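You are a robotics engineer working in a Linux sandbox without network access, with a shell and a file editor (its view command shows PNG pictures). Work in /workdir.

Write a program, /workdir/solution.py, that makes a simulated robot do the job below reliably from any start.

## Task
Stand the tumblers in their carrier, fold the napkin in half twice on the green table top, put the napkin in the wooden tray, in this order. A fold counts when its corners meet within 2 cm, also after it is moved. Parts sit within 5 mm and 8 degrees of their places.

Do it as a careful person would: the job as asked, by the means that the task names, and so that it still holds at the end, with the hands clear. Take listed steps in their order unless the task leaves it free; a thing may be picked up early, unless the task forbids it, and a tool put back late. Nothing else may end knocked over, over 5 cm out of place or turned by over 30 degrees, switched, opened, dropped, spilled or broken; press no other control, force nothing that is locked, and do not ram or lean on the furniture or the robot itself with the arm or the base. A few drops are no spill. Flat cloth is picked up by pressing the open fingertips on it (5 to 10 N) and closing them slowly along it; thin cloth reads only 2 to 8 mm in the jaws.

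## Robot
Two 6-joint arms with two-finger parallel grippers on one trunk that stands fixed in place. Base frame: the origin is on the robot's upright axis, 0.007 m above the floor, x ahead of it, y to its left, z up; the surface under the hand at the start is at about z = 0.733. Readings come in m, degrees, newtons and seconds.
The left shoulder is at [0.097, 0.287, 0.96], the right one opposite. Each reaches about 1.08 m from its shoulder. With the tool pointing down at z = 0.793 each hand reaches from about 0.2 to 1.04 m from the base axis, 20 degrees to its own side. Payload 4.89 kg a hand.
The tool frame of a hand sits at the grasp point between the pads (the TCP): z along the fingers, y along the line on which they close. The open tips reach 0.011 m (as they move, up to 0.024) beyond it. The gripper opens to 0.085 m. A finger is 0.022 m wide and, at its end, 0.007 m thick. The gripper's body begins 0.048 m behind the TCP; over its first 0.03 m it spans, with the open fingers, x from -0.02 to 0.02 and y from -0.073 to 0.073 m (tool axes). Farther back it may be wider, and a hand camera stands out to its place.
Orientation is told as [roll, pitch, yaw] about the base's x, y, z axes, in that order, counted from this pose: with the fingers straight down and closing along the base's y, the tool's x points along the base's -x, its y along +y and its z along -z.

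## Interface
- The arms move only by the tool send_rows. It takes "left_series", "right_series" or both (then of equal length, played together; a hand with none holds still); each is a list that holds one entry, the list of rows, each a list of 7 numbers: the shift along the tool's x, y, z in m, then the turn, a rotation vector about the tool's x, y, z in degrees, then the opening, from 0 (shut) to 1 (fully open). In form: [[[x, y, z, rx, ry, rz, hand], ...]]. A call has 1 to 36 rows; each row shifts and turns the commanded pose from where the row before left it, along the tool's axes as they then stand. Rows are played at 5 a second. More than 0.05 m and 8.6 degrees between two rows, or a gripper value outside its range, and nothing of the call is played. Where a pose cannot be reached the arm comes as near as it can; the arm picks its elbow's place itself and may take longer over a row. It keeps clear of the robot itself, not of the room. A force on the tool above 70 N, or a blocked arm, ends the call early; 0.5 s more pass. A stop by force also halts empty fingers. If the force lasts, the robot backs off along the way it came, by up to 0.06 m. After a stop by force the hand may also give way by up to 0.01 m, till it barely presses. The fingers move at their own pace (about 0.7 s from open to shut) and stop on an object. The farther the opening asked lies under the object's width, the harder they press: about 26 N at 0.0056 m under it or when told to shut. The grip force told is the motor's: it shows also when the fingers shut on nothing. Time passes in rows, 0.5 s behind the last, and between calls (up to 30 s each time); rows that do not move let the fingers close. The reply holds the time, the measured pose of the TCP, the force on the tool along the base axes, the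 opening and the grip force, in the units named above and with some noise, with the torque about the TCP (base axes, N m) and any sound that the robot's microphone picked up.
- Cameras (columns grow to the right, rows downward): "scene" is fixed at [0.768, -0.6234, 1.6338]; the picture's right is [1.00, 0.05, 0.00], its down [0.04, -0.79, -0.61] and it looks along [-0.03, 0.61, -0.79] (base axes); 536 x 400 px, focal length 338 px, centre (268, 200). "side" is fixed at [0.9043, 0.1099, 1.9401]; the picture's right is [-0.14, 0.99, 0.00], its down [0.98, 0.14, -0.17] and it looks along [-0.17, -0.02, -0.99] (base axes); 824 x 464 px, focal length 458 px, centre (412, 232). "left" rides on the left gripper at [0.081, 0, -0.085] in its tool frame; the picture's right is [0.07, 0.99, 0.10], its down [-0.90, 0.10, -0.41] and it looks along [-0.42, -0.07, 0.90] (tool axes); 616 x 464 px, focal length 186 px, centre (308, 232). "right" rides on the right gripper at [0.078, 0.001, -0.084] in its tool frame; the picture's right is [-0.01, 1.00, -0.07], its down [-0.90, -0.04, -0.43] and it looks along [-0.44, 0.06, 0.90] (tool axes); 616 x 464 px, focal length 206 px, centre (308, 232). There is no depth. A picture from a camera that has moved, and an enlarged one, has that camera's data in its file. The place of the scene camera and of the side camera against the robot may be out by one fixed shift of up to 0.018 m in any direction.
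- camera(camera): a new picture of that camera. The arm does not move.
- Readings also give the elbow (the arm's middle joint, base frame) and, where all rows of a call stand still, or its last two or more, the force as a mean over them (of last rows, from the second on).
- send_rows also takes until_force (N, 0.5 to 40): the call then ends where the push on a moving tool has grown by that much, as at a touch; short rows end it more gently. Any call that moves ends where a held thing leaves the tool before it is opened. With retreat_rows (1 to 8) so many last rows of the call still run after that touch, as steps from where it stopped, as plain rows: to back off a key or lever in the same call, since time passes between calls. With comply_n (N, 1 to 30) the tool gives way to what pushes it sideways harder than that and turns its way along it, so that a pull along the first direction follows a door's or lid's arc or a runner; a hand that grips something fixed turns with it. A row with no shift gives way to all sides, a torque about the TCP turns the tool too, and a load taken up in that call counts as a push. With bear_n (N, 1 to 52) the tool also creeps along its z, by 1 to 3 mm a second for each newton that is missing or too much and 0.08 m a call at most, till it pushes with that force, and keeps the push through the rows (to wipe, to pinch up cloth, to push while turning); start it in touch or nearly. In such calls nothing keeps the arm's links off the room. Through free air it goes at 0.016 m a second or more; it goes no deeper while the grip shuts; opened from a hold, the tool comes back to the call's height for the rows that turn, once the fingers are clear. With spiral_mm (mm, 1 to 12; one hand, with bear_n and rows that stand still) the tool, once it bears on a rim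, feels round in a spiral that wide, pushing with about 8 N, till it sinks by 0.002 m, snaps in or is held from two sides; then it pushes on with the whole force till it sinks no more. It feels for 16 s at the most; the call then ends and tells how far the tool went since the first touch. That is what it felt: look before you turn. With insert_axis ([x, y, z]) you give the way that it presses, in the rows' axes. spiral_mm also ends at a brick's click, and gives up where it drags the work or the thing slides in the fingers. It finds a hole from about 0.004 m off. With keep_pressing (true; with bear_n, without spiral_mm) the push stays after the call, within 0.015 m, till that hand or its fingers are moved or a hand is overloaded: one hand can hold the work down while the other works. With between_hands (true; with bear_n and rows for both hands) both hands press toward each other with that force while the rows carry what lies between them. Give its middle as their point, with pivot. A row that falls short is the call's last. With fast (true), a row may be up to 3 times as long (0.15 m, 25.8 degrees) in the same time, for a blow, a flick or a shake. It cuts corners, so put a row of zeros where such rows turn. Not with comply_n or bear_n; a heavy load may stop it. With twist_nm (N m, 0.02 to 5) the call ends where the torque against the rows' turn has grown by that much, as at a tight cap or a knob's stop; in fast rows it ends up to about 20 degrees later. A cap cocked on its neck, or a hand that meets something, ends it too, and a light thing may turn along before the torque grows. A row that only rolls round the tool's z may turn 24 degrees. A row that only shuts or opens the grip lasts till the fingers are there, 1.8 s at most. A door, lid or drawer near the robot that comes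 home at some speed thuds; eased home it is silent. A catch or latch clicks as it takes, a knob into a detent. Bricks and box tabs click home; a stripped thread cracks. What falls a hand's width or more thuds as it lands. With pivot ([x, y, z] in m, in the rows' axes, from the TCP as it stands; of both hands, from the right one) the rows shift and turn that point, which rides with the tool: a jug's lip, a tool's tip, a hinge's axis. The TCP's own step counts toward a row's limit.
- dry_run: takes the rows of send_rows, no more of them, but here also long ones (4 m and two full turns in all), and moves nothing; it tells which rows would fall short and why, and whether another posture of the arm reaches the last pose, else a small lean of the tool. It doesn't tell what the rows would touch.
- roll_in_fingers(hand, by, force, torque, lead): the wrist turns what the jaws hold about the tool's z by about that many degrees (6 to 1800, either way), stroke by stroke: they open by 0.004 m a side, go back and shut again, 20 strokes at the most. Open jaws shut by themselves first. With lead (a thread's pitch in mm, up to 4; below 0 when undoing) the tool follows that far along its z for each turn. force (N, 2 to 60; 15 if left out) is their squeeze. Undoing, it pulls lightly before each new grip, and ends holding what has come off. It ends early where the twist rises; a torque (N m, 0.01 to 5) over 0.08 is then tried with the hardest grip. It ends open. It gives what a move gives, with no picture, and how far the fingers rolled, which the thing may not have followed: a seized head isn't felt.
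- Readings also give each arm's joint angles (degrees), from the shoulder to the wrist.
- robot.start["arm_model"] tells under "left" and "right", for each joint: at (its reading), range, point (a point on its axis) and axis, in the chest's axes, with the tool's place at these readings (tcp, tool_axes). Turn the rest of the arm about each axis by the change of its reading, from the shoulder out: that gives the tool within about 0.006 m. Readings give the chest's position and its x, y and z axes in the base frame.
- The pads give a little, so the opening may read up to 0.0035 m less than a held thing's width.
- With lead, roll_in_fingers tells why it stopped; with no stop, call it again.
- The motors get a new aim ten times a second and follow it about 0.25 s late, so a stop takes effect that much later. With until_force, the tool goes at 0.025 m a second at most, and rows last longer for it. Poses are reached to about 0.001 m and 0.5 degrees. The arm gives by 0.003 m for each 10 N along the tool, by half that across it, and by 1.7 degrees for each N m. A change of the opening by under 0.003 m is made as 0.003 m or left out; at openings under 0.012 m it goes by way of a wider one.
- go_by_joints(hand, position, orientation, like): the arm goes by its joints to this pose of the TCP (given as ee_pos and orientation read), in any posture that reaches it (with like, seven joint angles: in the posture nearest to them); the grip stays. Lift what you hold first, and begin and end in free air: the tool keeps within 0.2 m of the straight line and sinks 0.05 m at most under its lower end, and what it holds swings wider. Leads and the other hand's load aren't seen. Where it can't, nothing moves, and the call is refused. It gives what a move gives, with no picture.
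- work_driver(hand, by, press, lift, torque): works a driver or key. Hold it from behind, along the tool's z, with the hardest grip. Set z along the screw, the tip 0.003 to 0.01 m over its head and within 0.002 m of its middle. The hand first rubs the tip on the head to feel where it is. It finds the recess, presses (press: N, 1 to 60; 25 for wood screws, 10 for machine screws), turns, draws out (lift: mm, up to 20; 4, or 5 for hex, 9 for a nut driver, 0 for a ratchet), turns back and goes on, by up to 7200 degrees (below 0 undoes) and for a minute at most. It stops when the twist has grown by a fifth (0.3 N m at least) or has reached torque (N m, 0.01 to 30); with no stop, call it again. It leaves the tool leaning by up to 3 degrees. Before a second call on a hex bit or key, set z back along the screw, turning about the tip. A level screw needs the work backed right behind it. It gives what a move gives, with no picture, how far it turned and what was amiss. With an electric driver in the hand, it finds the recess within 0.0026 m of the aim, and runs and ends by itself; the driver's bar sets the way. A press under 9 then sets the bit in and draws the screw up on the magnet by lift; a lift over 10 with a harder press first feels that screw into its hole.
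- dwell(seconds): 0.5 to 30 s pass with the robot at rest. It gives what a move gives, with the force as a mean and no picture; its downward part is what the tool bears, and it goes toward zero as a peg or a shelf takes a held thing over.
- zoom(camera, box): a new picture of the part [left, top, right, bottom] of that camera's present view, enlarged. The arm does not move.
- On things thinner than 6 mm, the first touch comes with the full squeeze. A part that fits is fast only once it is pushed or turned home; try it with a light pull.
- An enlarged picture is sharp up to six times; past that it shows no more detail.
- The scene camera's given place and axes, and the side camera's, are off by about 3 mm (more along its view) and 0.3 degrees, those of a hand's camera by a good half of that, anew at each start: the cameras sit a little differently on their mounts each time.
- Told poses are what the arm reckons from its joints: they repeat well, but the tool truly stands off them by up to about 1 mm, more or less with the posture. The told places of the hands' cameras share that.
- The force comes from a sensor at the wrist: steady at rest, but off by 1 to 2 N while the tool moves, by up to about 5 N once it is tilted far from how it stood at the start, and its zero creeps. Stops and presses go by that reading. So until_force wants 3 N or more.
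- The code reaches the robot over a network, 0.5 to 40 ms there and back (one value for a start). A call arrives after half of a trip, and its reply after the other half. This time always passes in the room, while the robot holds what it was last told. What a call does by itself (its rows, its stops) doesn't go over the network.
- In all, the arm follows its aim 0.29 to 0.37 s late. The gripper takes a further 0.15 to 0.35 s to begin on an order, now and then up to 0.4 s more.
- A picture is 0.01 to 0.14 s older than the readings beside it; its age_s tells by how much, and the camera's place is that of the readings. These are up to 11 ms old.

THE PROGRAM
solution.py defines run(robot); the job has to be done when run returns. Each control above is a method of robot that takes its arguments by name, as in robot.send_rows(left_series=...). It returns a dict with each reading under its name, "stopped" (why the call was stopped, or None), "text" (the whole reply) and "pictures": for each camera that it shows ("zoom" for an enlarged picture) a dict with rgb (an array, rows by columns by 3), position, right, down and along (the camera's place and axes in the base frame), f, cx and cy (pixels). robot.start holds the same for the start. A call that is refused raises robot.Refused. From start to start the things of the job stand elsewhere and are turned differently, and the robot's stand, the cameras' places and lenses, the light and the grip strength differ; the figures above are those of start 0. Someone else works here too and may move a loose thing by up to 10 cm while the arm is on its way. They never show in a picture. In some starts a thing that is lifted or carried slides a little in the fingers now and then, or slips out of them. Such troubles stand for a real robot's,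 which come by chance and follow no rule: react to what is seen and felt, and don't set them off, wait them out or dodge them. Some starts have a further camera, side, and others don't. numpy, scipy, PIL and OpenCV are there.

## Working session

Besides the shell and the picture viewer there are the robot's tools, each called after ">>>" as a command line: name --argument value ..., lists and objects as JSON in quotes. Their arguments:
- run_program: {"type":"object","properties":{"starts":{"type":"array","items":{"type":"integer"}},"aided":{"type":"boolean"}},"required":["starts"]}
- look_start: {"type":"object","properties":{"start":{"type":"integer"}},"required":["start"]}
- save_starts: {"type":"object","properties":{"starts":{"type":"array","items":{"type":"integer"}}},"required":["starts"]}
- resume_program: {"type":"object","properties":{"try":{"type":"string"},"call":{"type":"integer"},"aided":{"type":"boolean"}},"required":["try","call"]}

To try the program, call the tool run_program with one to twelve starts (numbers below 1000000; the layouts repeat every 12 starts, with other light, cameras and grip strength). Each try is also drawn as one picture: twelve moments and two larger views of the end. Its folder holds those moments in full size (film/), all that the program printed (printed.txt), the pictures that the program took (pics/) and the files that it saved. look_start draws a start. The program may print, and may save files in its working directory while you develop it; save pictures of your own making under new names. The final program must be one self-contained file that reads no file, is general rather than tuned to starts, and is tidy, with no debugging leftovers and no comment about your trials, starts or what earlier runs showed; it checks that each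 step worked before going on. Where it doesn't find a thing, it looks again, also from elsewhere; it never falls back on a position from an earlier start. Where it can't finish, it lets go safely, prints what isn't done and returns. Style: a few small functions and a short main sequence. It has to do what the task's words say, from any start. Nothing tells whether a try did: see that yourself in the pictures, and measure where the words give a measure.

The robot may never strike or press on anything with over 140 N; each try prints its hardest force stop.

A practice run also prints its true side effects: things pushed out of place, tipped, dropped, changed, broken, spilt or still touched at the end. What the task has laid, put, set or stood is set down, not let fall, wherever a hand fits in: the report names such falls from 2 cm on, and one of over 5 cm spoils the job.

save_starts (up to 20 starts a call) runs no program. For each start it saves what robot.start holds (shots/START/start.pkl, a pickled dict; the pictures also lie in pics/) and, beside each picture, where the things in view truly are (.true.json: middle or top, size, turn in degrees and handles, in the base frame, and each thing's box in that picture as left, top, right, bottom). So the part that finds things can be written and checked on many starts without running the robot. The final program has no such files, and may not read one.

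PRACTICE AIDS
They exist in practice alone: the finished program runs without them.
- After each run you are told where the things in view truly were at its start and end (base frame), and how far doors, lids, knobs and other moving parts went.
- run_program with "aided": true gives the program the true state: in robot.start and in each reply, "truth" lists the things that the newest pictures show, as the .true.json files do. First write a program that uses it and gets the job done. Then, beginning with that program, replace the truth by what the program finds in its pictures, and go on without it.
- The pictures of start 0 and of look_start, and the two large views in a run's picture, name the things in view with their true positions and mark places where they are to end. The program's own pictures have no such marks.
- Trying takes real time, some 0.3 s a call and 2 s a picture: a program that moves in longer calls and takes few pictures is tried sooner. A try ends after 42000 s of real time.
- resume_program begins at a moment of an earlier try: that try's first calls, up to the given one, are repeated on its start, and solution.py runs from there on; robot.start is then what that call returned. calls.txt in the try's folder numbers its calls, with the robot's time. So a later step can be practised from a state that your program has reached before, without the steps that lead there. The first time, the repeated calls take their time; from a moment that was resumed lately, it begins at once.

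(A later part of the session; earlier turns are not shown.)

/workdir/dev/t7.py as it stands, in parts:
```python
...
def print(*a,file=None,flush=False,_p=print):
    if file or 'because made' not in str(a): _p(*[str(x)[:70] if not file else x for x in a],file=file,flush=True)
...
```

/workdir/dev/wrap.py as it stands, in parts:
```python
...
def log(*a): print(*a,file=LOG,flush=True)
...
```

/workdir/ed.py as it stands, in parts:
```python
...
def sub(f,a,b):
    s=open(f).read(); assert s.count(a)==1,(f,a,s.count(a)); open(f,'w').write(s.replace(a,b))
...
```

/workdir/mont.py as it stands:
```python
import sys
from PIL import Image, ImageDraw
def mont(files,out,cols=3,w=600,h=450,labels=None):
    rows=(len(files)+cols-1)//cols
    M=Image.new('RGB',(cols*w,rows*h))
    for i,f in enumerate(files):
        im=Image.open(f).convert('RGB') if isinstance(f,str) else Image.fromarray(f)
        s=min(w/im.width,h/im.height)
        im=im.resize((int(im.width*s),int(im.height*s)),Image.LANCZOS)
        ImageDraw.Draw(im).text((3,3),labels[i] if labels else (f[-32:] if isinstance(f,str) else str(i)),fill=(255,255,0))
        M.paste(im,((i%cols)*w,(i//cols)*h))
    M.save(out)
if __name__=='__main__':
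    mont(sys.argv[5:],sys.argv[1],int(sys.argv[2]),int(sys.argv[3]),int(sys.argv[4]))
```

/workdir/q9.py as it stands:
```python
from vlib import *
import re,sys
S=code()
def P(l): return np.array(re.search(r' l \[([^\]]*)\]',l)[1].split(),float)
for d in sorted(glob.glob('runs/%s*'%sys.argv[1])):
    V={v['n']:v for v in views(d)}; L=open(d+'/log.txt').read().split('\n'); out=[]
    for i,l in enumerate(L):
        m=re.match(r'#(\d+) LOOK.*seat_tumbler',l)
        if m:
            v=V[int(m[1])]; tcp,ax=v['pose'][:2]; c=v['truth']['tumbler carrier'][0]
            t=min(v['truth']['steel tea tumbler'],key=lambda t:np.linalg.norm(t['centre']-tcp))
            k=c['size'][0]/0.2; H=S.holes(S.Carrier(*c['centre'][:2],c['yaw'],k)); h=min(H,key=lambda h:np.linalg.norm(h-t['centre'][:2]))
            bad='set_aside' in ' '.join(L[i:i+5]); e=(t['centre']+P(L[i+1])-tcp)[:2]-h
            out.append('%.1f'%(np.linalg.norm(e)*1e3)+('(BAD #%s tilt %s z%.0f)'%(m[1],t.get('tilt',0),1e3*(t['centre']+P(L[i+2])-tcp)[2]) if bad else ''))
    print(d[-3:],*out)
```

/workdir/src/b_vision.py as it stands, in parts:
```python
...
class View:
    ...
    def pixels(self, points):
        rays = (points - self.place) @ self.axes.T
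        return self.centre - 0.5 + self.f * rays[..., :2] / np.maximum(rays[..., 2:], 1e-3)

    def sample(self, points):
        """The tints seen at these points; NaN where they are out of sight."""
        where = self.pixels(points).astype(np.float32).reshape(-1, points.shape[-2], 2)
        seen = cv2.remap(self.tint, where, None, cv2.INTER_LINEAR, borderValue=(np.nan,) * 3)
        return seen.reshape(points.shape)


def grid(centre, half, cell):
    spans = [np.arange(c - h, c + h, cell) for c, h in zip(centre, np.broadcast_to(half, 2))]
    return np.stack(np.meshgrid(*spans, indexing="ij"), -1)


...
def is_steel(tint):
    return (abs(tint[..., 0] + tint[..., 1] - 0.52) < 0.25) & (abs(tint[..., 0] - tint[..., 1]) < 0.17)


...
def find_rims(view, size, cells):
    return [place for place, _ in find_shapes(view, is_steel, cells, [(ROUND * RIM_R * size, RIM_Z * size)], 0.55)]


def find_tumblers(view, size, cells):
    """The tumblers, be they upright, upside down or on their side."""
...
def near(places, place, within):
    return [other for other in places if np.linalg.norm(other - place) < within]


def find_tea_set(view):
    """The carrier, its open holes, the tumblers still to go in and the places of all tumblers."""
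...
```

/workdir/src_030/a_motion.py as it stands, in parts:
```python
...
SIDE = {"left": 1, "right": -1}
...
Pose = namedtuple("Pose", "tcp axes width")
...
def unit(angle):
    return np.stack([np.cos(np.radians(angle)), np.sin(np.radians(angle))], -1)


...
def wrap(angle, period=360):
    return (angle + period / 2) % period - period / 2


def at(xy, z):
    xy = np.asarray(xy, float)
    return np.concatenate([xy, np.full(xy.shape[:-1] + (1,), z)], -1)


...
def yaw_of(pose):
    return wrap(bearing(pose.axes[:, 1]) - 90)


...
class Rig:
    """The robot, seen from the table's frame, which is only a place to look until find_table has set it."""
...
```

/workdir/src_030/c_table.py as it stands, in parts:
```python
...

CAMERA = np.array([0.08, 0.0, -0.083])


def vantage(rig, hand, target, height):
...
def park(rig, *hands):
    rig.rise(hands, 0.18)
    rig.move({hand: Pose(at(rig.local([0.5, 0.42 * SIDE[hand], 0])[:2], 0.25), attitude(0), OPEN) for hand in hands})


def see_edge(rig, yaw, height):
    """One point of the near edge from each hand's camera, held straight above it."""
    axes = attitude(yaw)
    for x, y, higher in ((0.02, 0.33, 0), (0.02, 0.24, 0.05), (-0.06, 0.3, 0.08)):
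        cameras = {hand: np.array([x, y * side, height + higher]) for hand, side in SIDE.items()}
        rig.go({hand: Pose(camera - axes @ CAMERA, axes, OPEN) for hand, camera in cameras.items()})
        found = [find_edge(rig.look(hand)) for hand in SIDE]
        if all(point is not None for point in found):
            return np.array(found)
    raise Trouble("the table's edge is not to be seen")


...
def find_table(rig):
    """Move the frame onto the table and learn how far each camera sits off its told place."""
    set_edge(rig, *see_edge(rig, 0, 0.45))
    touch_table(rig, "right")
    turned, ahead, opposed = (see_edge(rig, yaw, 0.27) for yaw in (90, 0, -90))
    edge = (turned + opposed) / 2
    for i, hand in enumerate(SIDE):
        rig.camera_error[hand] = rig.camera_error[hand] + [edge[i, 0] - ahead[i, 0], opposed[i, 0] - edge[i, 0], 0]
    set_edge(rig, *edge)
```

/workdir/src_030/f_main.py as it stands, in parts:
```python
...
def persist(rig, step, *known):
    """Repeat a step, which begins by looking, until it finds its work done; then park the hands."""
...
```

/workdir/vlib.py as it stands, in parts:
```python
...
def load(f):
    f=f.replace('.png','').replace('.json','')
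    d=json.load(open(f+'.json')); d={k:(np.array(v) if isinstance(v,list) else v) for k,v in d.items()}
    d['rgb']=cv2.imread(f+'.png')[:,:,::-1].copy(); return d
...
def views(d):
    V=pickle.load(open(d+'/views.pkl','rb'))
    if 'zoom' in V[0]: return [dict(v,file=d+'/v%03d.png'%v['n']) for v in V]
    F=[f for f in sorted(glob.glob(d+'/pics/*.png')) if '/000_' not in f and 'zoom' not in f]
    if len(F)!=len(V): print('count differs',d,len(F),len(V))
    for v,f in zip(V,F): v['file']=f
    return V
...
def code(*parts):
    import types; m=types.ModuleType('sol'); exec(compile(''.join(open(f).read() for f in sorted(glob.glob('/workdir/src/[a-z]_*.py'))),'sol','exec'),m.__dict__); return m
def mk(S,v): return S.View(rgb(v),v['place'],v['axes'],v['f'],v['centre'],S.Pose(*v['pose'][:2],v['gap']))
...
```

```bash
cd /workdir && cat > q10.py <<'E'
from vlib import *
import re,sys,collections
S=code(); R=collections.defaultdict(list)
for d in [d for r in sys.argv[1:] for d in sorted(glob.glob('runs/%s*'%r))]:
    pv=None
    for v in views(d):
        if v['who'][-1]=='pick_tumbler': pv=v
        if v['who'][-1]=='seat_tumbler' and pv and v['truth']['tumbler carrier']:
            tcp,ax=v['pose'][:2]; k=v['truth']['tumbler carrier'][0]['size'][0]/.2
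            t=min(v['truth']['steel tea tumbler'],key=lambda t:np.linalg.norm(t['centre']-tcp))
            if t.get('tilt',0)>2: continue
            yaw=S.yaw_of(S.Pose(tcp,ax,0)); u=S.unit(yaw); lean=np.degrees(np.arcsin(ax[:2,2]@u))
            rim=t['centre']+[0,0,0.036*k]; q=(rim-tcp)@ax
            ptcp,pax=pv['pose'][:2]; pu=S.unit(S.yaw_of(S.Pose(ptcp,pax,0)))
            t0=min(pv['truth']['steel tea tumbler'],key=lambda t:np.linalg.norm(t['centre'][:2]-ptcp[:2]))
            seen=S.near(S.find_rims(mk(S,pv),k,S.grid(t0['centre'][:2],0.06,0.001)),t0['centre'][:2],0.014)
            if not seen: continue
            e=seen[0]-t0['centre'][:2]
            R[int(round(lean/5)*5)].append([-q[0]*1e3,q[1]*1e3,e@pu*1e3,e@[-pu[1],pu[0]]*1e3])
            if d[-3:]=='282' and lean<-10: print(d,v['n'],np.round(R[int(round(lean/5)*5)][-1],1))
for l in sorted(R): a=np.array(R[l]); print(l,len(a),'held fwd,side / seen fwd,side: mean',a.mean(0).round(1),'sd',a.std(0).round(1))
R=pickle.load(open('q7.pkl','rb')); D=collections.defaultdict(list)
for r in R: D[r[0][-3:]].append(r[3])
M=np.array([np.mean(v,0) for v in D.values()]); print('survey bias mean',M.mean(0),'sd',M.std(0))
E
python3 q10.py 024 027 028 029 032 033; python3 -c "
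from mont import mont
F=['runs/033_start273/v137.png','runs/033_start273/v140.png','runs/033_start273/v143.png']
mont(F,'v/a.png',3,560,420,F)"
```

```text
runs/032_start282 56 [ 1.7  0.  -3.   1. ]
runs/032_start282 78 [ 1.1 -1.  -3.  -0. ]
runs/032_start282 159 [ 1.9  0.8 -3.  -0. ]
runs/033_start282 50 [ 2.4  0.  -3.  -1. ]
runs/033_start282 75 [ 2.1 -0.  -4.  -0. ]
runs/033_start282 100 [ 2.4 -0.3 -3.6 -0.1]
runs/033_start282 125 [ 2.2  0.1 -4.  -1. ]
runs/033_start282 150 [ 1.4  0.1 -3.  -0. ]
-30 10 held fwd,side / seen fwd,side: mean [ 0.7  0.1 -1.4 -0.3] sd [1.5 0.6 2.  0.6]
-25 7 held fwd,side / seen fwd,side: mean [ 0.7  0.1 -1.7 -0. ] sd [0.9 0.3 1.4 0.5]
-20 4 held fwd,side / seen fwd,side: mean [-0.1  0.2  0.8  0.5] sd [2.1 0.2 1.6 0.5]
-15 9 held fwd,side / seen fwd,side: mean [ 0.2  0.1 -0.1  0. ] sd [1.  0.5 1.4 0.7]
-10 11 held fwd,side / seen fwd,side: mean [ 0.5 -0.3 -1.1  0.2] sd [0.9 0.5 1.2 0.6]
-5 11 held fwd,side / seen fwd,side: mean [ 0.4 -0.1 -0.5 -0.4] sd [0.9 0.5 0.7 0.6]
0 89 held fwd,side / seen fwd,side: mean [ 3.7 -0.2 -0.7  0.2] sd [12.4  3.2  1.3  0.6]
5 33 held fwd,side / seen fwd,side: mean [ 2.9  0.2 -0.7  0.1] sd [9.6 1.4 1.5 0.8]
10 14 held fwd,side / seen fwd,side: mean [ 1.2 -0.3 -1.2  0.1] sd [1.6 0.5 1.1 0.6]
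15 21 held fwd,side / seen fwd,side: mean [ 0.9 -0.3 -0.7  0.2] sd [1.1 0.4 1.3 0.6]
20 32 held fwd,side / seen fwd,side: mean [ 1.4 -0.1 -1.3 -0.2] sd [1.7 0.5 1.9 0.9]
25 1 held fwd,side / seen fwd,side: mean [ 2.1  0.7 -1.  -0.2] sd [0. 0. 0. 0.]
30 9 held fwd,side / seen fwd,side: mean [ 1.1  0.3 -1.1 -0.1] sd [1.6 0.4 1.7 0.7]
survey bias mean [-1.1103  0.3665] sd [2.043  1.1224]
```

View /workdir/v/a.png

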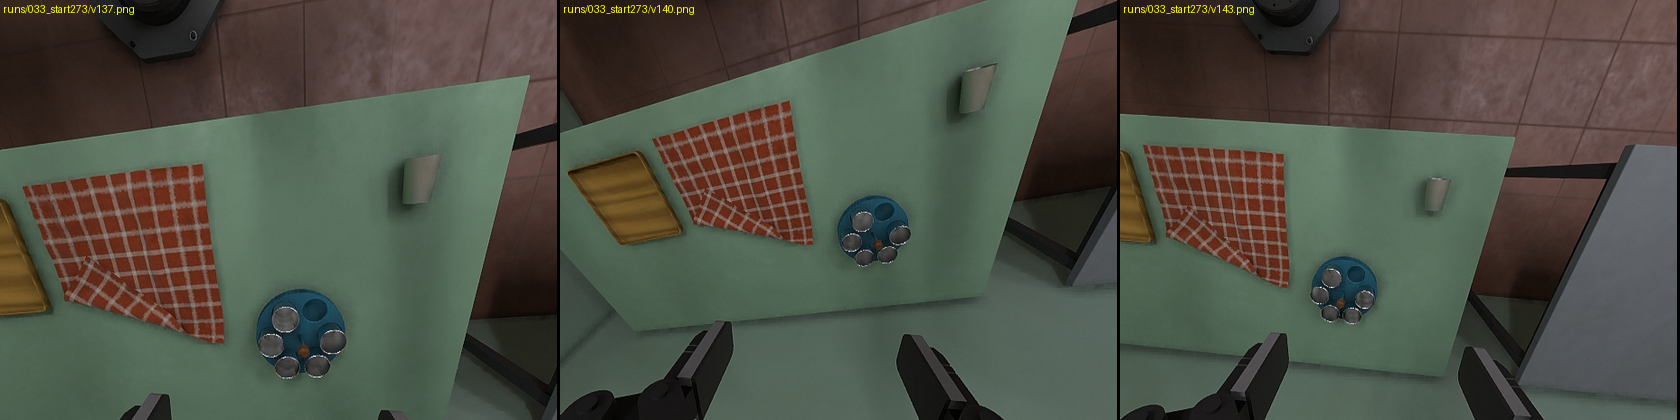

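```bash
cd /workdir && cat > q11.py <<'E'
from vlib import *
import sys
from multiprocessing import Pool
S=code()
def one(d):
    out=[]
    for v in views(d):
        if not v['zoom']: continue
        T=[t for t in v['truth']['steel tea tumbler'] if 80<t.get('tilt',0)<92 and 0<t['centre'][2]<0.035]
        if not T: continue
        view=mk(S,v)
        for t in T:
            x=view.sample(S.at(S.grid(t['centre'][:2],0.017,0.002),0.03)).reshape(-1,3)
            if np.isnan(x).any(): continue
            s=x[:,0]+x[:,1]
            out.append((d[-12:],v['n'],v['who'][-2],np.percentile(s,[10,50,90]),np.median(x[:,0]-x[:,1]),np.median(x[:,2]),S.is_steel(x).mean()))
    return out
if __name__=='__main__':
    R=sum(Pool(6).map(one,[d for r in sys.argv[1:] for d in sorted(glob.glob('runs/%s*'%r))]),[]); print(len(R))
    print('median sum pct',np.percentile([r[3][1] for r in R],[0,2,5,25,50,75,95,100]).round(2)); print('pass frac',np.percentile([r[-1] for r in R],[0,2,5,10,25,50]).round(2))
    for r in sorted(R,key=lambda r:r[-1])[:16]: print(*r[:3],r[3].round(2),np.round(r[4:],2))
E
OMP_NUM_THREADS=1 python3 q11.py 014 015 024 028 029 032 033
```

```text
398
median sum pct [0.27 0.3  0.33 0.39 0.42 0.47 0.53 0.59]
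pass frac [0.21 0.71 0.76 0.81 0.87 0.91]
033_start273 137 run [0.04 0.28 0.32] [0.16 0.01 0.21]
033_start273 140 run [0.04 0.27 0.32] [ 0.16 -0.    0.23]
033_start273 143 run [0.09 0.28 0.3 ] [0.15 0.01 0.53]
028_start205 85 stand_tumbler [0.28 0.41 0.54] [0.12 0.08 0.65]
028_start209 118 see_tumbler [0.12 0.35 0.43] [ 0.06 -0.04  0.68]
029_start248 144 see_tumbler [0.1  0.34 0.41] [0.04 0.07 0.69]
015_start147 294 right_tumbler [0.14 0.34 0.4 ] [ 0.04 -0.01  0.7 ]
015_start147 285 stand_tumbler [0.19 0.33 0.4 ] [ 0.05 -0.03  0.7 ]
015_start147 291 stand_tumbler [0.16 0.34 0.44] [ 0.04 -0.    0.71]
032_start282 130 stand_tumbler [0.2  0.29 0.33] [ 0.11 -0.02  0.71]
032_start282 48 stand_tumbler [0.22 0.3  0.33] [ 0.11 -0.02  0.73]
028_start204 90 stand_tumbler [0.34 0.41 0.45] [ 0.13 -0.1   0.74]
032_start282 133 see_tumbler [0.17 0.29 0.33] [ 0.11 -0.06  0.74]
032_start282 70 stand_tumbler [0.21 0.3  0.34] [ 0.11 -0.01  0.75]
032_start282 85 stand_tumbler [0.22 0.3  0.33] [ 0.11 -0.02  0.75]
032_start282 115 stand_tumbler [0.21 0.3  0.33] [ 0.11 -0.02  0.75]
```

```bash
cd /workdir && nproc && cat > q12.py <<'E'
from vlib import *
import sys,collections
from multiprocessing import Pool
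S=code()
def mkt(lo,hi,d0,d1): return lambda t:(t[...,0]+t[...,1]>lo)&(t[...,0]+t[...,1]<hi)&(t[...,0]-t[...,1]>d0)&(t[...,0]-t[...,1]<d1)
VAR={'old':(.27,.77,-.17,.17),'a':(.23,.77,-.17,.21),'b':(.19,.77,-.17,.23)}
def one(d):
    out=[]; cv2.setNumThreads(1)
    for v in views(d):
        if not v['truth']['tumbler carrier'] or 'zoom' not in v: continue
        k=v['truth']['tumbler carrier'][0]['size'][0]/.2; T=[t for t in v['truth']['steel tea tumbler'] if t['centre'][2]>0]
        kind='pick' if v['who'][-1]=='pick_tumbler' else 'survey' if v['zoom'] and v['hand']=='left' and v['who'][-2] in('stand_tumbler','run') else 'see' if v['zoom'] and 'see_tumbler' in v['who'] else None
        if not kind or not T: continue
        view=mk(S,v); nearest=lambda p:min(T,key=lambda t:np.linalg.norm(t['centre'][:2]-p))
        for name,p in VAR.items():
            S.is_steel=mkt(*p); key=(name,kind,d[-12:],v['n'])
            if kind=='pick':
                t=nearest(v['pose'][0][:2])
                if t.get('tilt',0)>2 or np.linalg.norm(t['centre'][:2]-v['pose'][0][:2])>.02: continue
                s=S.near(S.find_rims(view,k,S.grid(t['centre'][:2]+.0003,0.06,0.001)),t['centre'][:2],0.014)
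                out.append((*key,np.linalg.norm(s[0]-t['centre'][:2])*1e3 if s else 'miss'))
            elif kind=='see':
                t=nearest(view.place[:2]+view.axes[2,:2]*-view.place[2]/view.axes[2,2]-[.03,0])
                if not(80<t.get('tilt',0)<92 and t['centre'][2]<.035): continue
                s=min(S.find_tumblers(view,k,S.grid(t['centre'][:2],0.07,0.001)),key=lambda x:np.linalg.norm(x.place-t['centre'][:2]),default=None)
                out.append((*key,'miss' if s is None else 'tilt' if s.tilt!=86 else np.linalg.norm(s.place-t['centre'][:2])*1e3,s and s.mouth))
            else:
                if len(T)!=6 or any(t['centre'][2]>.047 or 4<t.get('tilt',0)<80 or 92<t.get('tilt',0)<174 for t in T): continue
                tea=S.find_tea_set(view)
                if tea is None: out.append((*key,'none')); continue
                c=v['truth']['tumbler carrier'][0]['centre'][:2]; n=sum(np.linalg.norm(t['centre'][:2]-c)>.085 for t in T)
                if len(tea.free)!=n: out.append((*key,'free')); continue
                if len(tea.loose)!=n: out.append((*key,'fewer'))
                for x in tea.loose:
                    t=nearest(x.place); e=np.linalg.norm(t['centre'][:2]-x.place)*1e3
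                    out.append((*key,'false' if e>25 else 'tilt' if abs(t.get('tilt',0)-x.tilt)>20 else e))
    return out
if __name__=='__main__':
    R=sum(Pool(8).map(one,[d for r in sys.argv[1:] for d in sorted(glob.glob('runs/%s*'%r))],1),[]); pickle.dump(R,open('q12.pkl','wb'))
    for kind in('survey','pick','see'):
        for name in VAR:
            X=[r for r in R if r[:2]==(name,kind)]; e=[r[4] for r in X if not isinstance(r[4],str)]
            print(kind,name,len(e),np.percentile(e,[50,90,99,100]).round(1),dict(collections.Counter(r[4]+':'+r[2][:3]+'/'+r[2][-3:] for r in X if isinstance(r[4],str))))
    M=collections.defaultdict(list)
    for r in R:
        if r[1]=='see': M[r[2:4]].append(r[5])
    print([(k,m) for k,m in M.items() if None in m or max(abs(S.wrap(x-m[0])) for x in m)>20])
E
time OMP_NUM_THREADS=1 timeout 560 python3 q12.py 020 024 028 029 032 033
```

```text
2
survey old 1232 [ 1.8  3.6  7.8 13. ] {'free:029/213': 2, 'tilt:032/282': 6, 'none:033/273': 3}
survey a 1241 [ 1.8  3.6  7.3 12.2] {'free:029/213': 2}
survey b 1240 [ 1.8  3.5  7.1 15. ] {'tilt:028/212': 1, 'free:029/213': 2}
pick old 342 [ 1.3  2.7  3.9 13. ] {'miss:028/207': 4, 'miss:028/215': 3}
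pick a 342 [ 1.5  2.8  3.9 13. ] {'miss:028/207': 4, 'miss:028/215': 3}
pick b 342 [ 1.5  2.8  3.9 12.4] {'miss:028/207': 4, 'miss:028/215': 3}
see old 55 [ 3.6  5.  10.3 11.7] {'miss:032/282': 1}
see a 56 [ 3.   5.2  9.4 12.1] {}
see b 56 [ 3.   5.   9.  12.1] {}
[(('028_start204', 147), [190, 0, 0]), (('028_start207', 138), [20, 200, 190]), (('029_start248', 144), [280, 280, 110]), (('032_start282', 133), [None, 140, 140])]
real	6m32.887s
user	12m7.407s
sys	0m42.908s
```

```bash
cd /workdir && cat > q13.py <<'E'
from q12 import *
ims=[]
for d,n in (('028_start204',147),('028_start207',138),('029_start248',144),('032_start282',133)):
    v=[v for v in views('runs/'+d) if v['n']==n][0]; view=mk(S,v); im=rgb(v); k=v['truth']['tumbler carrier'][0]['size'][0]/.2
    p=view.place[:2]+view.axes[2,:2]*-view.place[2]/view.axes[2,2]-[.03,0]
    for name,col in (('old',(255,0,0)),('a',(255,255,0))):
        S.is_steel=mkt(*VAR[name]); s=min(S.find_tumblers(view,k,S.grid(p,0.07,0.001)),key=lambda x:np.linalg.norm(x.place-p),default=None)
        if s: a,b=view.pixels(S.at([s.place,s.place+0.04*S.unit(s.mouth)],0.035)).astype(int); cv2.arrowedLine(im,tuple(map(int,a)),tuple(map(int,b)),col,2)
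    c=view.pixels(S.at(p,0.03)).astype(int); ims.append(cv2.resize(im[max(c[1]-90,0):c[1]+90,max(c[0]-90,0):c[0]+90],(320,320)))
cv2.imwrite('v/a.png',np.hstack(ims)[:,:,::-1])
E
python3 q13.py
```

```text
(no output)
```

View /workdir/v/a.png

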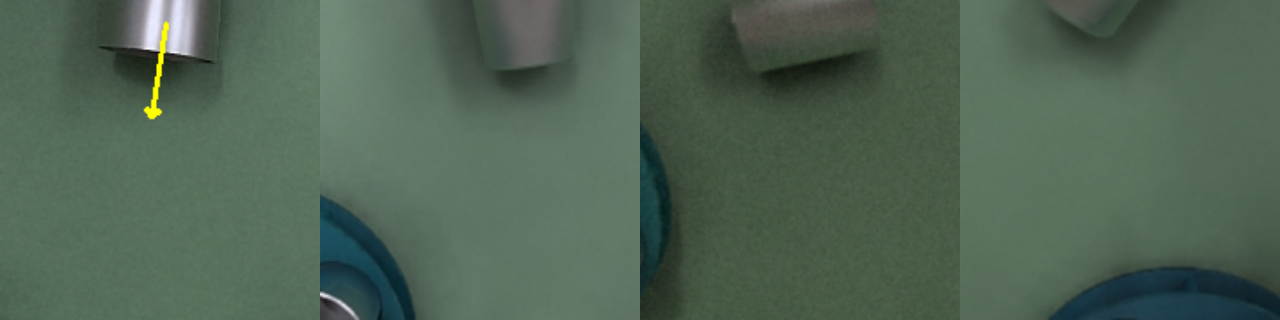

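```bash
cd /workdir && python3 - <<'E'
from ed import *
sub('src/b_vision.py','(abs(tint[..., 0] + tint[..., 1] - 0.52) < 0.25) & (abs(tint[..., 0] - tint[..., 1]) < 0.17)','(abs(tint[..., 0] + tint[..., 1] - 0.5) < 0.27) & (abs(tint[..., 0] - tint[..., 1] - 0.02) < 0.19)')
E
grep -m2 NOTE runs/033_start282/log.txt | cut -c1-250
cat > q14.py <<'E'
from vlib import *
import re,sys,collections
S=code(); R=pickle.load(open('q7.pkl','rb')); D=collections.defaultdict(list); H=collections.defaultdict(list)
for r in R: D[r[0]].append(r[3])
rows=[]; done=set()
for d in D:
    if d[-3:] in done: continue
    done.add(d[-3:]); V=views('runs/'+d); L=[v for v in V if v['hand']=='left']
    off=lambda v:(v['place']-v['pose'][0])@v['pose'][1]
    ce=(off(L[0])-off(L[-1]))*1e3; E=[]
    for v in V:
        if v['who'][-1]=='pick_tumbler' and v['truth']['tumbler carrier']:
            k=v['truth']['tumbler carrier'][0]['size'][0]/.2; tcp,ax=v['pose'][:2]; pu=S.unit(S.yaw_of(S.Pose(tcp,ax,0)))
            t0=min(v['truth']['steel tea tumbler'],key=lambda t:np.linalg.norm(t['centre'][:2]-tcp[:2]))
            seen=S.near(S.find_rims(mk(S,v),k,S.grid(t0['centre'][:2],0.06,0.001)),t0['centre'][:2],0.008)
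            if seen: E.append((seen[0]-t0['centre'][:2])@pu*1e3)
    top=[v for v in V if v['truth']['green table top']][-1]['truth']['green table top'][0]['top']
    rows.append([int(d[-3:]),*ce[:2],*np.mean(D[d],0),np.median(E),(top[0]-.36)*1e3,top[2]*1e3,L[0]['f']]); 
rows=np.array(rows); print('start ce_x ce_y survey_x survey_y pick_fwd edge top f'); print(rows[np.argsort(rows[:,3])].round(1)); print(np.corrcoef(rows[:,1:].T).round(2))
E
python3 q14.py
```

```text
NOTE tea Carrier(x=(0.4040562591806466), y=(0.36168202454085563), turn=(24.148548548087433), size=(1.0761754301053303)) 6 []
NOTE tea Carrier(x=(0.4045344233565692), y=(0.36137498619044983), turn=(24.072860128396258), size=(1.0767274348054312)) 5 []
start ce_x ce_y survey_x survey_y pick_fwd edge top f
[[282.   -3.8   0.8  -4.5  -0.1  -3.   -0.2   0.5 190.9]
 [276.    2.3  -0.2  -4.5  -0.8  -1.   -0.9   0.8 213.1]
 [213.    0.6   1.4  -4.2   0.9  -3.    0.7  -0.5 202.9]
 [207.    1.9   1.5  -3.4   0.4  -1.   -0.8  -0.2 207.8]
 [246.   -2.5   0.8  -2.6   1.1  -1.   -0.6   0.4 192.1]
 [269.   -0.5   1.7  -2.5   2.1  -3.   -1.3  -0.2 207.4]
 [215.    0.9   1.2  -2.4  -0.4  -2.   -0.    0.3 196.5]
 [245.    1.    1.9  -2.2   0.2  -1.5  -1.3  -0.5 204.8]
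 [205.   -0.7   0.4  -1.4   1.1  -1.   -1.2   0.3 187.2]
 [204.   -0.2  -0.5  -1.3  -0.4  -1.   -0.3   0.3 228.4]
 [208.   -2.2  -1.1  -1.2   1.2  -1.   -2.1  -0.7 185.5]
 [211.    0.8   0.2  -0.8  -0.4  -1.5  -1.4  -0.  183.1]
 [206.    0.1   0.2  -0.5   0.    0.   -1.2  -0.4 203.8]
 [212.    1.6   0.1  -0.3   0.    1.7  -0.9  -0.4 217.1]
 [209.    1.9   0.3  -0.2  -1.9   1.   -1.3  -0.4 184.2]
 [210.   -1.3   0.6   0.2   2.3  -0.   -1.6  -0.1 181. ]
 [249.    0.2  -0.6   0.9  -1.8   0.   -0.2   0.2 201.5]
 [271.   -3.2   2.2   1.1   1.5  -1.5  -1.6  -0.2 214.2]
 [248.    0.5   0.7   1.6   0.4  -0.   -0.6  -0.6 182.4]
 [214.    0.5   2.2   1.8   0.4   1.   -0.5   1.  226.2]
 [281.   -0.1   3.5   2.3   1.3   1.   -0.8  -0.5 196.7]]
[[ 1.   -0.04 -0.01 -0.49  0.36  0.18 -0.07  0.22]
 [-0.04  1.    0.19  0.44 -0.06  0.14 -0.07  0.17]
 [-0.01  0.19  1.    0.06  0.71 -0.29 -0.21 -0.03]
 [-0.49  0.44  0.06  1.   -0.23 -0.31 -0.22 -0.09]
 [ 0.36 -0.06  0.71 -0.23  1.   -0.21 -0.09  0.07]
 [ 0.18  0.14 -0.29 -0.31 -0.21  1.    0.32  0.28]
 [-0.07 -0.07 -0.21 -0.22 -0.09  0.32  1.    0.34]
 [ 0.22  0.17 -0.03 -0.09  0.07  0.28  0.34  1.  ]]
```

```bash
cd /workdir && python3 - <<'E'
from ed import *
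C='src/c_table.py'
sub(C,'''def see_edge(rig, yaw, height):
    """One point of the near edge from each hand's camera, held straight above it."""''','''def see_edge(rig, yaw, height, slant=0.0):
    """One point of the near edge from each hand's camera, held straight above it or aslant over the table."""''')
sub(C,'''    for x, y, higher in ((0.02, 0.33, 0), (0.02, 0.24, 0.05), (-0.06, 0.3, 0.08)):
        cameras = {hand: np.array([x, y * side, height + higher]) for hand, side in SIDE.items()}''','''    for x, y, z in ((0.02, 0.33, height), (0.02, 0.24, height + 0.05), (-0.06, 0.3, height + 0.08)):
        cameras = {hand: np.array([x + slant * z, y * side, z]) for hand, side in SIDE.items()}''')
sub(C,'''    edge = (turned + opposed) / 2
    for i, hand in enumerate(SIDE):
        rig.camera_error[hand] = rig.camera_error[hand] + [edge[i, 0] - ahead[i, 0], opposed[i, 0] - edge[i, 0], 0]
''','''    edge, aslant = (turned + opposed) / 2, see_edge(rig, -90, 0.27, SLANT)
    errors = np.stack([edge - ahead, opposed - edge, (aslant - opposed) / SLANT], -1)
    rig.camera_error = dict(zip(SIDE, errors[:, 0]))
''')
sub(C,'''CAMERA = np.array([0.08, 0.0, -0.083])
''','''CAMERA = np.array([0.08, 0.0, -0.083])
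SLANT = 0.75
''')
E
grep -n NOTE src/c_table.py; cat > dev/t9.py <<'E'

def _run(robot):
    rig=Rig(robot); find_table(rig); log('CAM',rig.camera_error); park(rig,'right'); persist(rig,stand_tumbler,[])
E
./build.sh dev/t9.py
```

```text
(no output)
```

>>> run_program --starts '[282,276,213,269,214,281]' --aided true

```text
start 282: the program ran to its end; ended at 276 s after 177 calls; force stops 0; side effects: none; picture: runs/034_start282/film.png
truly, at the start (base frame, m): tumbler carrier middle [0.96, 0.389, 0.8], turned -152.0 degrees; steel tea tumbler middle [0.759, 0.203, 0.775], turned -69.0 degrees; steel tea tumbler middle [0.623, 0.185, 0.775], turned -136.0 degrees; steel tea tumbler middle [0.599, 0.406, 0.775], turned 142.0 degrees; steel tea tumbler middle [0.609, 0.304, 0.775], turned -80.0 degrees; steel tea tumbler middle [0.741, 0.301, 0.775], turned -28.0 degrees; steel tea tumbler middle [0.707, 0.477, 0.775], turned -39.0 degrees; napkin middle [0.836, -0.034, 0.737], its own corners [[0.642, 0.124, 0.737], [0.674, -0.226, 0.737], [1.03, -0.194, 0.737], [0.997, 0.157, 0.737]], 99% lying open; green table top top [0.935, -0.022, 0.736], turned -87.0 degrees; tea tray top [0.842, -0.39, 0.741], turned -90.0 degrees
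truly, at the end (base frame, m): tumbler carrier middle [0.96, 0.389, 0.8], turned -152.0 degrees; steel tea tumbler middle [0.962, 0.46, 0.779], turned -111.0 degrees; steel tea tumbler middle [0.899, 0.425, 0.779], turned -135.0 degrees; steel tea tumbler middle [0.897, 0.355, 0.779], turned 56.0 degrees; steel tea tumbler middle [0.956, 0.318, 0.779], turned -45.0 degrees; steel tea tumbler middle [1.021, 0.35, 0.779], turned 92.0 degrees; steel tea tumbler middle [1.023, 0.421, 0.779], turned -47.0 degrees; napkin middle [0.836, -0.034, 0.737], its own corners [[0.642, 0.124, 0.737], [0.674, -0.226, 0.737], [1.03, -0.194, 0.737], [0.997, 0.157, 0.737]], 99% lying open; green table top top [0.935, -0.022, 0.736], turned -87.0 degrees; tea tray top [0.842, -0.39, 0.741], turned -90.0 degrees; wooden tray middle [0.842, -0.39, 0.747], turned -90.0 degrees
Looking again, because stopped in row 10 (left hand): the held thing left the tool; the commanded pose is now the measured one.
Looking again, because stopped in row 7 (left hand): the held thing left the tool; the commanded pose is now the measured one.
Looking again, because stopped in row 6 (left hand): the held thing left the tool; the commanded pose is now the measured one.

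start 276: the program ran to its end; ended at 237 s after 152 calls; force stops 0; side effects: none; picture: runs/034_start276/film.png
truly, at the start (base frame, m): tumbler carrier middle [0.947, 0.45, 0.79], turned -45.0 degrees; steel tea tumbler middle [0.661, 0.309, 0.767], turned -81.0 degrees; steel tea tumbler middle [0.639, 0.391, 0.767], turned -85.0 degrees; steel tea tumbler middle [0.693, 0.63, 0.767], turned -56.0 degrees; steel tea tumbler middle [0.759, 0.311, 0.767], turned -90.0 degrees; steel tea tumbler middle [0.645, 0.513, 0.767], turned -174.0 degrees; steel tea tumbler middle [0.777, 0.533, 0.767], turned -83.0 degrees; napkin middle [0.823, 0.071, 0.734], its own corners [[0.645, 0.248, 0.733], [0.644, -0.105, 0.733], [1.001, -0.106, 0.733], [1.002, 0.247, 0.733]], 100% lying open; green table top top [0.938, 0.091, 0.733], turned -90.0 degrees; tea tray top [0.808, -0.298, 0.738], turned -103.0 degrees; wooden tray middle [0.808, -0.298, 0.744], turned -103.0 degrees
truly, at the end (base frame, m): tumbler carrier middle [0.946, 0.451, 0.79], turned -45.0 degrees; steel tea tumbler middle [0.929, 0.39, 0.771], turned -48.0 degrees; steel tea tumbler middle [0.99, 0.407, 0.771], turned -19.0 degrees; steel tea tumbler middle [0.962, 0.51, 0.771], turned -103.0 degrees; steel tea tumbler middle [1.008, 0.466, 0.771], turned -114.0 degrees; steel tea tumbler middle [0.901, 0.497, 0.771], turned -175.0 degrees; steel tea tumbler middle [0.884, 0.434, 0.771], turned -118.0 degrees; napkin middle [0.823, 0.071, 0.734], its own corners [[0.645, 0.248, 0.733], [0.644, -0.105, 0.733], [1.001, -0.106, 0.733], [1.002, 0.247, 0.733]], 100% lying open; green table top top [0.938, 0.091, 0.733], turned -90.0 degrees; tea tray top [0.808, -0.298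, 0.738], turned -103.0 degrees; wooden tray middle [0.808, -0.298, 0.744], turned -103.0 degrees
Looking again, because stopped in row 9 (left hand): the held thing left the tool; the commanded pose is now the measured one.

start 213: the program ran to its end; ended at 179 s after 116 calls; force stops 0; side effects: none; picture: runs/034_start213/film.png
truly, at the start (base frame, m): tumbler carrier middle [0.967, 0.445, 0.803], turned -25.0 degrees; steel tea tumbler middle [0.643, 0.311, 0.781], turned 165.0 degrees; steel tea tumbler middle [0.606, 0.411, 0.781], turned 111.0 degrees; steel tea tumbler middle [0.602, 0.532, 0.781], turned -131.0 degrees; steel tea tumbler middle [0.785, 0.324, 0.781], turned -82.0 degrees; steel tea tumbler middle [0.666, 0.569, 0.781], turned -8.0 degrees; steel tea tumbler middle [0.778, 0.464, 0.781], turned -12.0 degrees; napkin middle [0.815, 0.099, 0.749], its own corners [[0.639, 0.258, 0.747], [0.666, -0.094, 0.747], [0.797, -0.003, 0.747], [0.995, 0.277, 0.76]], 82% lying open; green table top top [0.95, 0.106, 0.746], turned -86.0 degrees; tea tray top [0.809, -0.239, 0.751], turned -85.0 degrees; wooden tray middle [0.809, -0.239, 0.757], turned -85.0 degrees
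truly, at the end (base frame, m): tumbler carrier middle [0.967, 0.445, 0.803], turned -25.0 degrees; steel tea tumbler middle [0.973, 0.384, 0.784], turned -160.0 degrees; steel tea tumbler middle [0.915, 0.409, 0.784], turned 111.0 degrees; steel tea tumbler middle [0.91, 0.471, 0.784], turned -44.0 degrees; steel tea tumbler middle [1.018, 0.482, 0.784], turned -57.0 degrees; steel tea tumbler middle [0.961, 0.508, 0.784], turned -44.0 degrees; steel tea tumbler middle [1.024, 0.418, 0.784], turned -9.0 degrees; napkin middle [0.815, 0.099, 0.749], its own corners [[0.639, 0.258, 0.747], [0.666, -0.094, 0.747], [0.797, -0.003, 0.747], [0.995, 0.277, 0.76]], 82% lying open; green table top top [0.95, 0.106, 0.746], turned -86.0 degrees; tea tray top [0.809, -0.239, 0.751], turned -85.0 degrees; wooden tray middle [0.809, -0.239, 0.757], turned -85.0 degrees

start 269: the program ran to its end; ended at 186 s after 116 calls; force stops 0; side effects: none; picture: runs/034_start269/film.png
truly, at the start (base frame, m): tumbler carrier middle [0.938, 0.168, 0.794], turned -67.0 degrees; steel tea tumbler middle [0.669, 0.13, 0.772], turned 163.0 degrees; steel tea tumbler middle [0.694, 0.471, 0.772], turned 13.0 degrees; steel tea tumbler middle [0.697, 0.291, 0.772], turned -92.0 degrees; steel tea tumbler middle [0.91, 0.381, 0.772], turned -127.0 degrees; steel tea tumbler middle [0.766, 0.174, 0.772], turned -95.0 degrees; steel tea tumbler middle [0.814, 0.369, 0.772], turned -83.0 degrees; napkin middle [0.791, -0.124, 0.741], its own corners [[0.645, 0.073, 0.739], [0.604, -0.278, 0.739], [0.959, -0.312, 0.746], [0.845, 0.016, 0.742]], 86% lying open; green table top top [0.92, -0.137, 0.738], turned -97.0 degrees; tea tray top [0.837, -0.527, 0.743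], turned -74.0 degrees
truly, at the end (base frame, m): tumbler carrier middle [0.938, 0.168, 0.794], turned -68.0 degrees; steel tea tumbler middle [0.961, 0.112, 0.776], turned -156.0 degrees; steel tea tumbler middle [0.877, 0.177, 0.776], turned -59.0 degrees; steel tea tumbler middle [0.899, 0.119, 0.776], turned -85.0 degrees; steel tea tumbler middle [0.975, 0.216, 0.776], turned 179.0 degrees; steel tea tumbler middle [1.0, 0.16, 0.776], turned -114.0 degrees; steel tea tumbler middle [0.913, 0.226, 0.776], turned -95.0 degrees; napkin middle [0.791, -0.124, 0.741], its own corners [[0.645, 0.073, 0.739], [0.604, -0.278, 0.739], [0.959, -0.312, 0.746], [0.845, 0.016, 0.742]], 86% lying open; green table top top [0.92, -0.137, 0.738], turned -97.0 degrees; tea tray top [0.837, -0.527, 0.743], turned -74.0 degrees; wooden tray middle [0.837, -0.527, 0.749], turned -74.0 degrees

start 214: the program ran to its end; ended at 228 s after 138 calls; force stops 0; side effects: none; picture: runs/034_start214/film.png
truly, at the start (base frame, m): tumbler carrier middle [0.922, 0.419, 0.803], turned 23.0 degrees; steel tea tumbler middle [0.868, 0.616, 0.78], turned -176.0 degrees; steel tea tumbler middle [0.675, 0.301, 0.78], turned 136.0 degrees; steel tea tumbler middle [0.681, 0.52, 0.78], turned -131.0 degrees; steel tea tumbler middle [0.764, 0.302, 0.78], turned -71.0 degrees; steel tea tumbler middle [0.758, 0.436, 0.78], turned -102.0 degrees; steel tea tumbler middle [0.692, 0.375, 0.78], turned 75.0 degrees; napkin middle [0.874, 0.071, 0.747], its own corners [[0.686, 0.236, 0.746], [0.706, -0.116, 0.746], [1.063, -0.095, 0.746], [1.042, 0.257, 0.746]], 99% lying open; green table top top [0.971, 0.083, 0.746], turned -89.0 degrees; tea tray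 top [0.877, -0.323, 0.751], turned -117.0 degrees
truly, at the end (base frame, m): tumbler carrier middle [0.925, 0.416, 0.803], turned 24.0 degrees; steel tea tumbler middle [0.982, 0.441, 0.784], turned 178.0 degrees; steel tea tumbler middle [0.873, 0.454, 0.784], turned 136.0 degrees; steel tea tumbler middle [0.932, 0.477, 0.784], turned -178.0 degrees; steel tea tumbler middle [0.868, 0.391, 0.784], turned -120.0 degrees; steel tea tumbler middle [0.976, 0.378, 0.784], turned 12.0 degrees; steel tea tumbler middle [0.918, 0.353, 0.784], turned 88.0 degrees; napkin middle [0.874, 0.071, 0.747], its own corners [[0.686, 0.236, 0.746], [0.706, -0.116, 0.746], [1.063, -0.095, 0.746], [1.042, 0.257, 0.746]], 99% lying open; green table top top [0.971, 0.083, 0.746], turned -89.0 degrees; tea tray top [0.877, -0.323, 0.751], turned -117.0 degrees
Looking again, because the tumbler did not go into its hole.

start 281: the program ran to its end; ended at 244 s after 159 calls; force stops 0; side effects: none; picture: runs/034_start281/film.png
truly, at the start (base frame, m): tumbler carrier middle [0.938, 0.169, 0.794], turned -67.0 degrees; steel tea tumbler middle [0.669, 0.13, 0.772], turned 163.0 degrees; steel tea tumbler middle [0.693, 0.472, 0.772], turned 13.0 degrees; steel tea tumbler middle [0.697, 0.291, 0.772], turned -92.0 degrees; steel tea tumbler middle [0.91, 0.381, 0.772], turned -127.0 degrees; steel tea tumbler middle [0.766, 0.174, 0.772], turned -95.0 degrees; steel tea tumbler middle [0.814, 0.369, 0.772], turned -83.0 degrees; napkin middle [0.791, -0.124, 0.741], its own corners [[0.645, 0.073, 0.739], [0.604, -0.278, 0.739], [0.959, -0.311, 0.746], [0.845, 0.016, 0.742]], 86% lying open; green table top top [0.921, -0.137, 0.738], turned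 -97.0 degrees; tea tray top [0.837, -0.527, 0.743], turned -74.0 degrees
truly, at the end (base frame, m): tumbler carrier middle [0.937, 0.169, 0.794], turned -67.0 degrees; steel tea tumbler middle [0.96, 0.113, 0.776], turned -153.0 degrees; steel tea tumbler middle [0.875, 0.175, 0.776], turned 92.0 degrees; steel tea tumbler middle [0.899, 0.12, 0.776], turned -80.0 degrees; steel tea tumbler middle [0.975, 0.217, 0.776], turned 179.0 degrees; steel tea tumbler middle [0.998, 0.161, 0.776], turned -129.0 degrees; steel tea tumbler middle [0.912, 0.226, 0.776], turned -95.0 degrees; napkin middle [0.791, -0.124, 0.741], its own corners [[0.645, 0.073, 0.739], [0.604, -0.278, 0.739], [0.959, -0.311, 0.746], [0.845, 0.016, 0.742]], 86% lying open; green table top top [0.921, -0.137, 0.738], turned -97.0 degrees; tea tray top [0.837, -0.527, 0.743], turned -74.0 degrees; wooden tray middle [0.837, -0.527, 0.749], turned -74.0 degrees
Looking again, because the fingers shut on nothing.
Looking again, because stopped in row 8 (left hand): the held thing left the tool; the commanded pose is now the measured one.
```

```bash
cd /workdir && grep CAM runs/034*/log.txt; python3 q9.py 034; python3 q6.py 034 | awk '{print $1,$0}' | python3 -c "
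import sys,re,collections,numpy as np
D=collections.defaultdict(list)
for l in sys.stdin: D[l[:3]].append([*map(float,re.search(r'err \[([^\]]*)',l)[1].split()),100*(eval(re.search(r' k (\S+)',l)[1])-1)])
for k,v in D.items(): print(k,np.mean(v,0).round(1))"; python3 q10.py 034 | tail -9; grep -B5 "shut on nothing" runs/034_start281/log.txt | cut -c1-170;  python3 -c "
from mont import mont
F=['runs/034_start282/v018.png','runs/034_start282/v019.png','runs/034_start213/v018.png']
mont(F,'v/a.png',3,420,316,F)"
```

```text
runs/034_start213/log.txt:CAM {'left': array([0.0008, 0.0018, 0.0065]), 'right': array([0.0014, 0.0014, 0.0026])}
runs/034_start214/log.txt:CAM {'left': array([0.0005, 0.0024, 0.0037]), 'right': array([0.003 , 0.    , 0.0006])}
runs/034_start269/log.txt:CAM {'left': array([-0.0005,  0.0016,  0.0063]), 'right': array([0.0003, 0.0005, 0.0025])}
runs/034_start276/log.txt:CAM {'left': array([0.0013, 0.    , 0.0068]), 'right': array([0.001 , 0.001 , 0.0009])}
runs/034_start281/log.txt:CAM {'left': array([-0.0003,  0.0033,  0.0026]), 'right': array([0.0031, 0.0008, 0.0014])}
runs/034_start282/log.txt:CAM {'left': array([-0.0035,  0.0006,  0.0098]), 'right': array([0.0025, 0.0025, 0.0037])}
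213 2.4 2.0 2.9 0.9 0.8 1.3
214 1.4 4.7(BAD #47 tilt 0 z61) 4.9 1.8 0.7 2.5 0.9
269 2.9 1.4 1.8 0.8 2.2 0.9
276 0.9 2.8 1.7 2.3 0.4 1.6
281 2.0 3.0 3.9 1.9 1.7 1.6
282 0.6 5.6 2.5 2.1 1.9 0.2
213 [-2.3  0.7  0.8]
214 [2.1 0.3 1.6]
269 [-0.5  0.4  1.2]
276 [-2.6  0.4  1. ]
281 [2.7 0.2 1.2]
282 [ 0.  -0.6  1. ]
-10 1 held fwd,side / seen fwd,side: mean [-0.3 -0.8 -0.   1. ] sd [0. 0. 0. 0.]
0 10 held fwd,side / seen fwd,side: mean [-0.9  0.   1.4 -0.1] sd [1.3 0.6 0.9 0.5]
5 5 held fwd,side / seen fwd,side: mean [-1.4  0.1  1.2  0.2] sd [0.8 0.4 0.7 0.4]
10 4 held fwd,side / seen fwd,side: mean [-0.7  0.   1.   0. ] sd [1.3 0.6 1.2 0.7]
15 1 held fwd,side / seen fwd,side: mean [-1.4  0.1  2.  -0. ] sd [0. 0. 0. 0.]
20 9 held fwd,side / seen fwd,side: mean [ 0.3  0.1  0.6 -0.3] sd [0.8 0.7 1.1 0.6]
25 2 held fwd,side / seen fwd,side: mean [-1.4  0.2  2.5 -1. ] sd [0.8 0.4 0.5 1. ]
30 2 held fwd,side / seen fwd,side: mean [-0.4  0.3  2.5 -1. ] sd [0.4 0.3 0.5 0. ]
survey bias mean [-1.1103  0.3665] sd [2.043  1.1224]
#55 t81.0 r2.1 stand_tumbler/pick_tumbler/travel  l [0.0781 0.1389 0.1166] F[-0.3, -0.6, 0.9] w0.0725  
#56 LOOK left persist stand_tumbler pick_tumbler 
#57 t81.9 r0.8 persist/stand_tumbler/pick_tumbler  l [0.0783 0.1379 0.0997] F[-0.6, -0.6, 0.4] w0.0725  
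#58 t83.8 r1.3 persist/stand_tumbler/pick_tumbler {'until_force': 6} l [0.0784 0.138  0.069 ] F[-0.2, -0.5, 0.6] w0.0725  
#59 t85.4 r1.0 pick_tumbler/shut_on/grip  l [0.0784 0.138  0.069 ] F[-0.4, -0.3, 0.9] w0.0363  
NOTE TROUBLE the fingers shut on nothing
```

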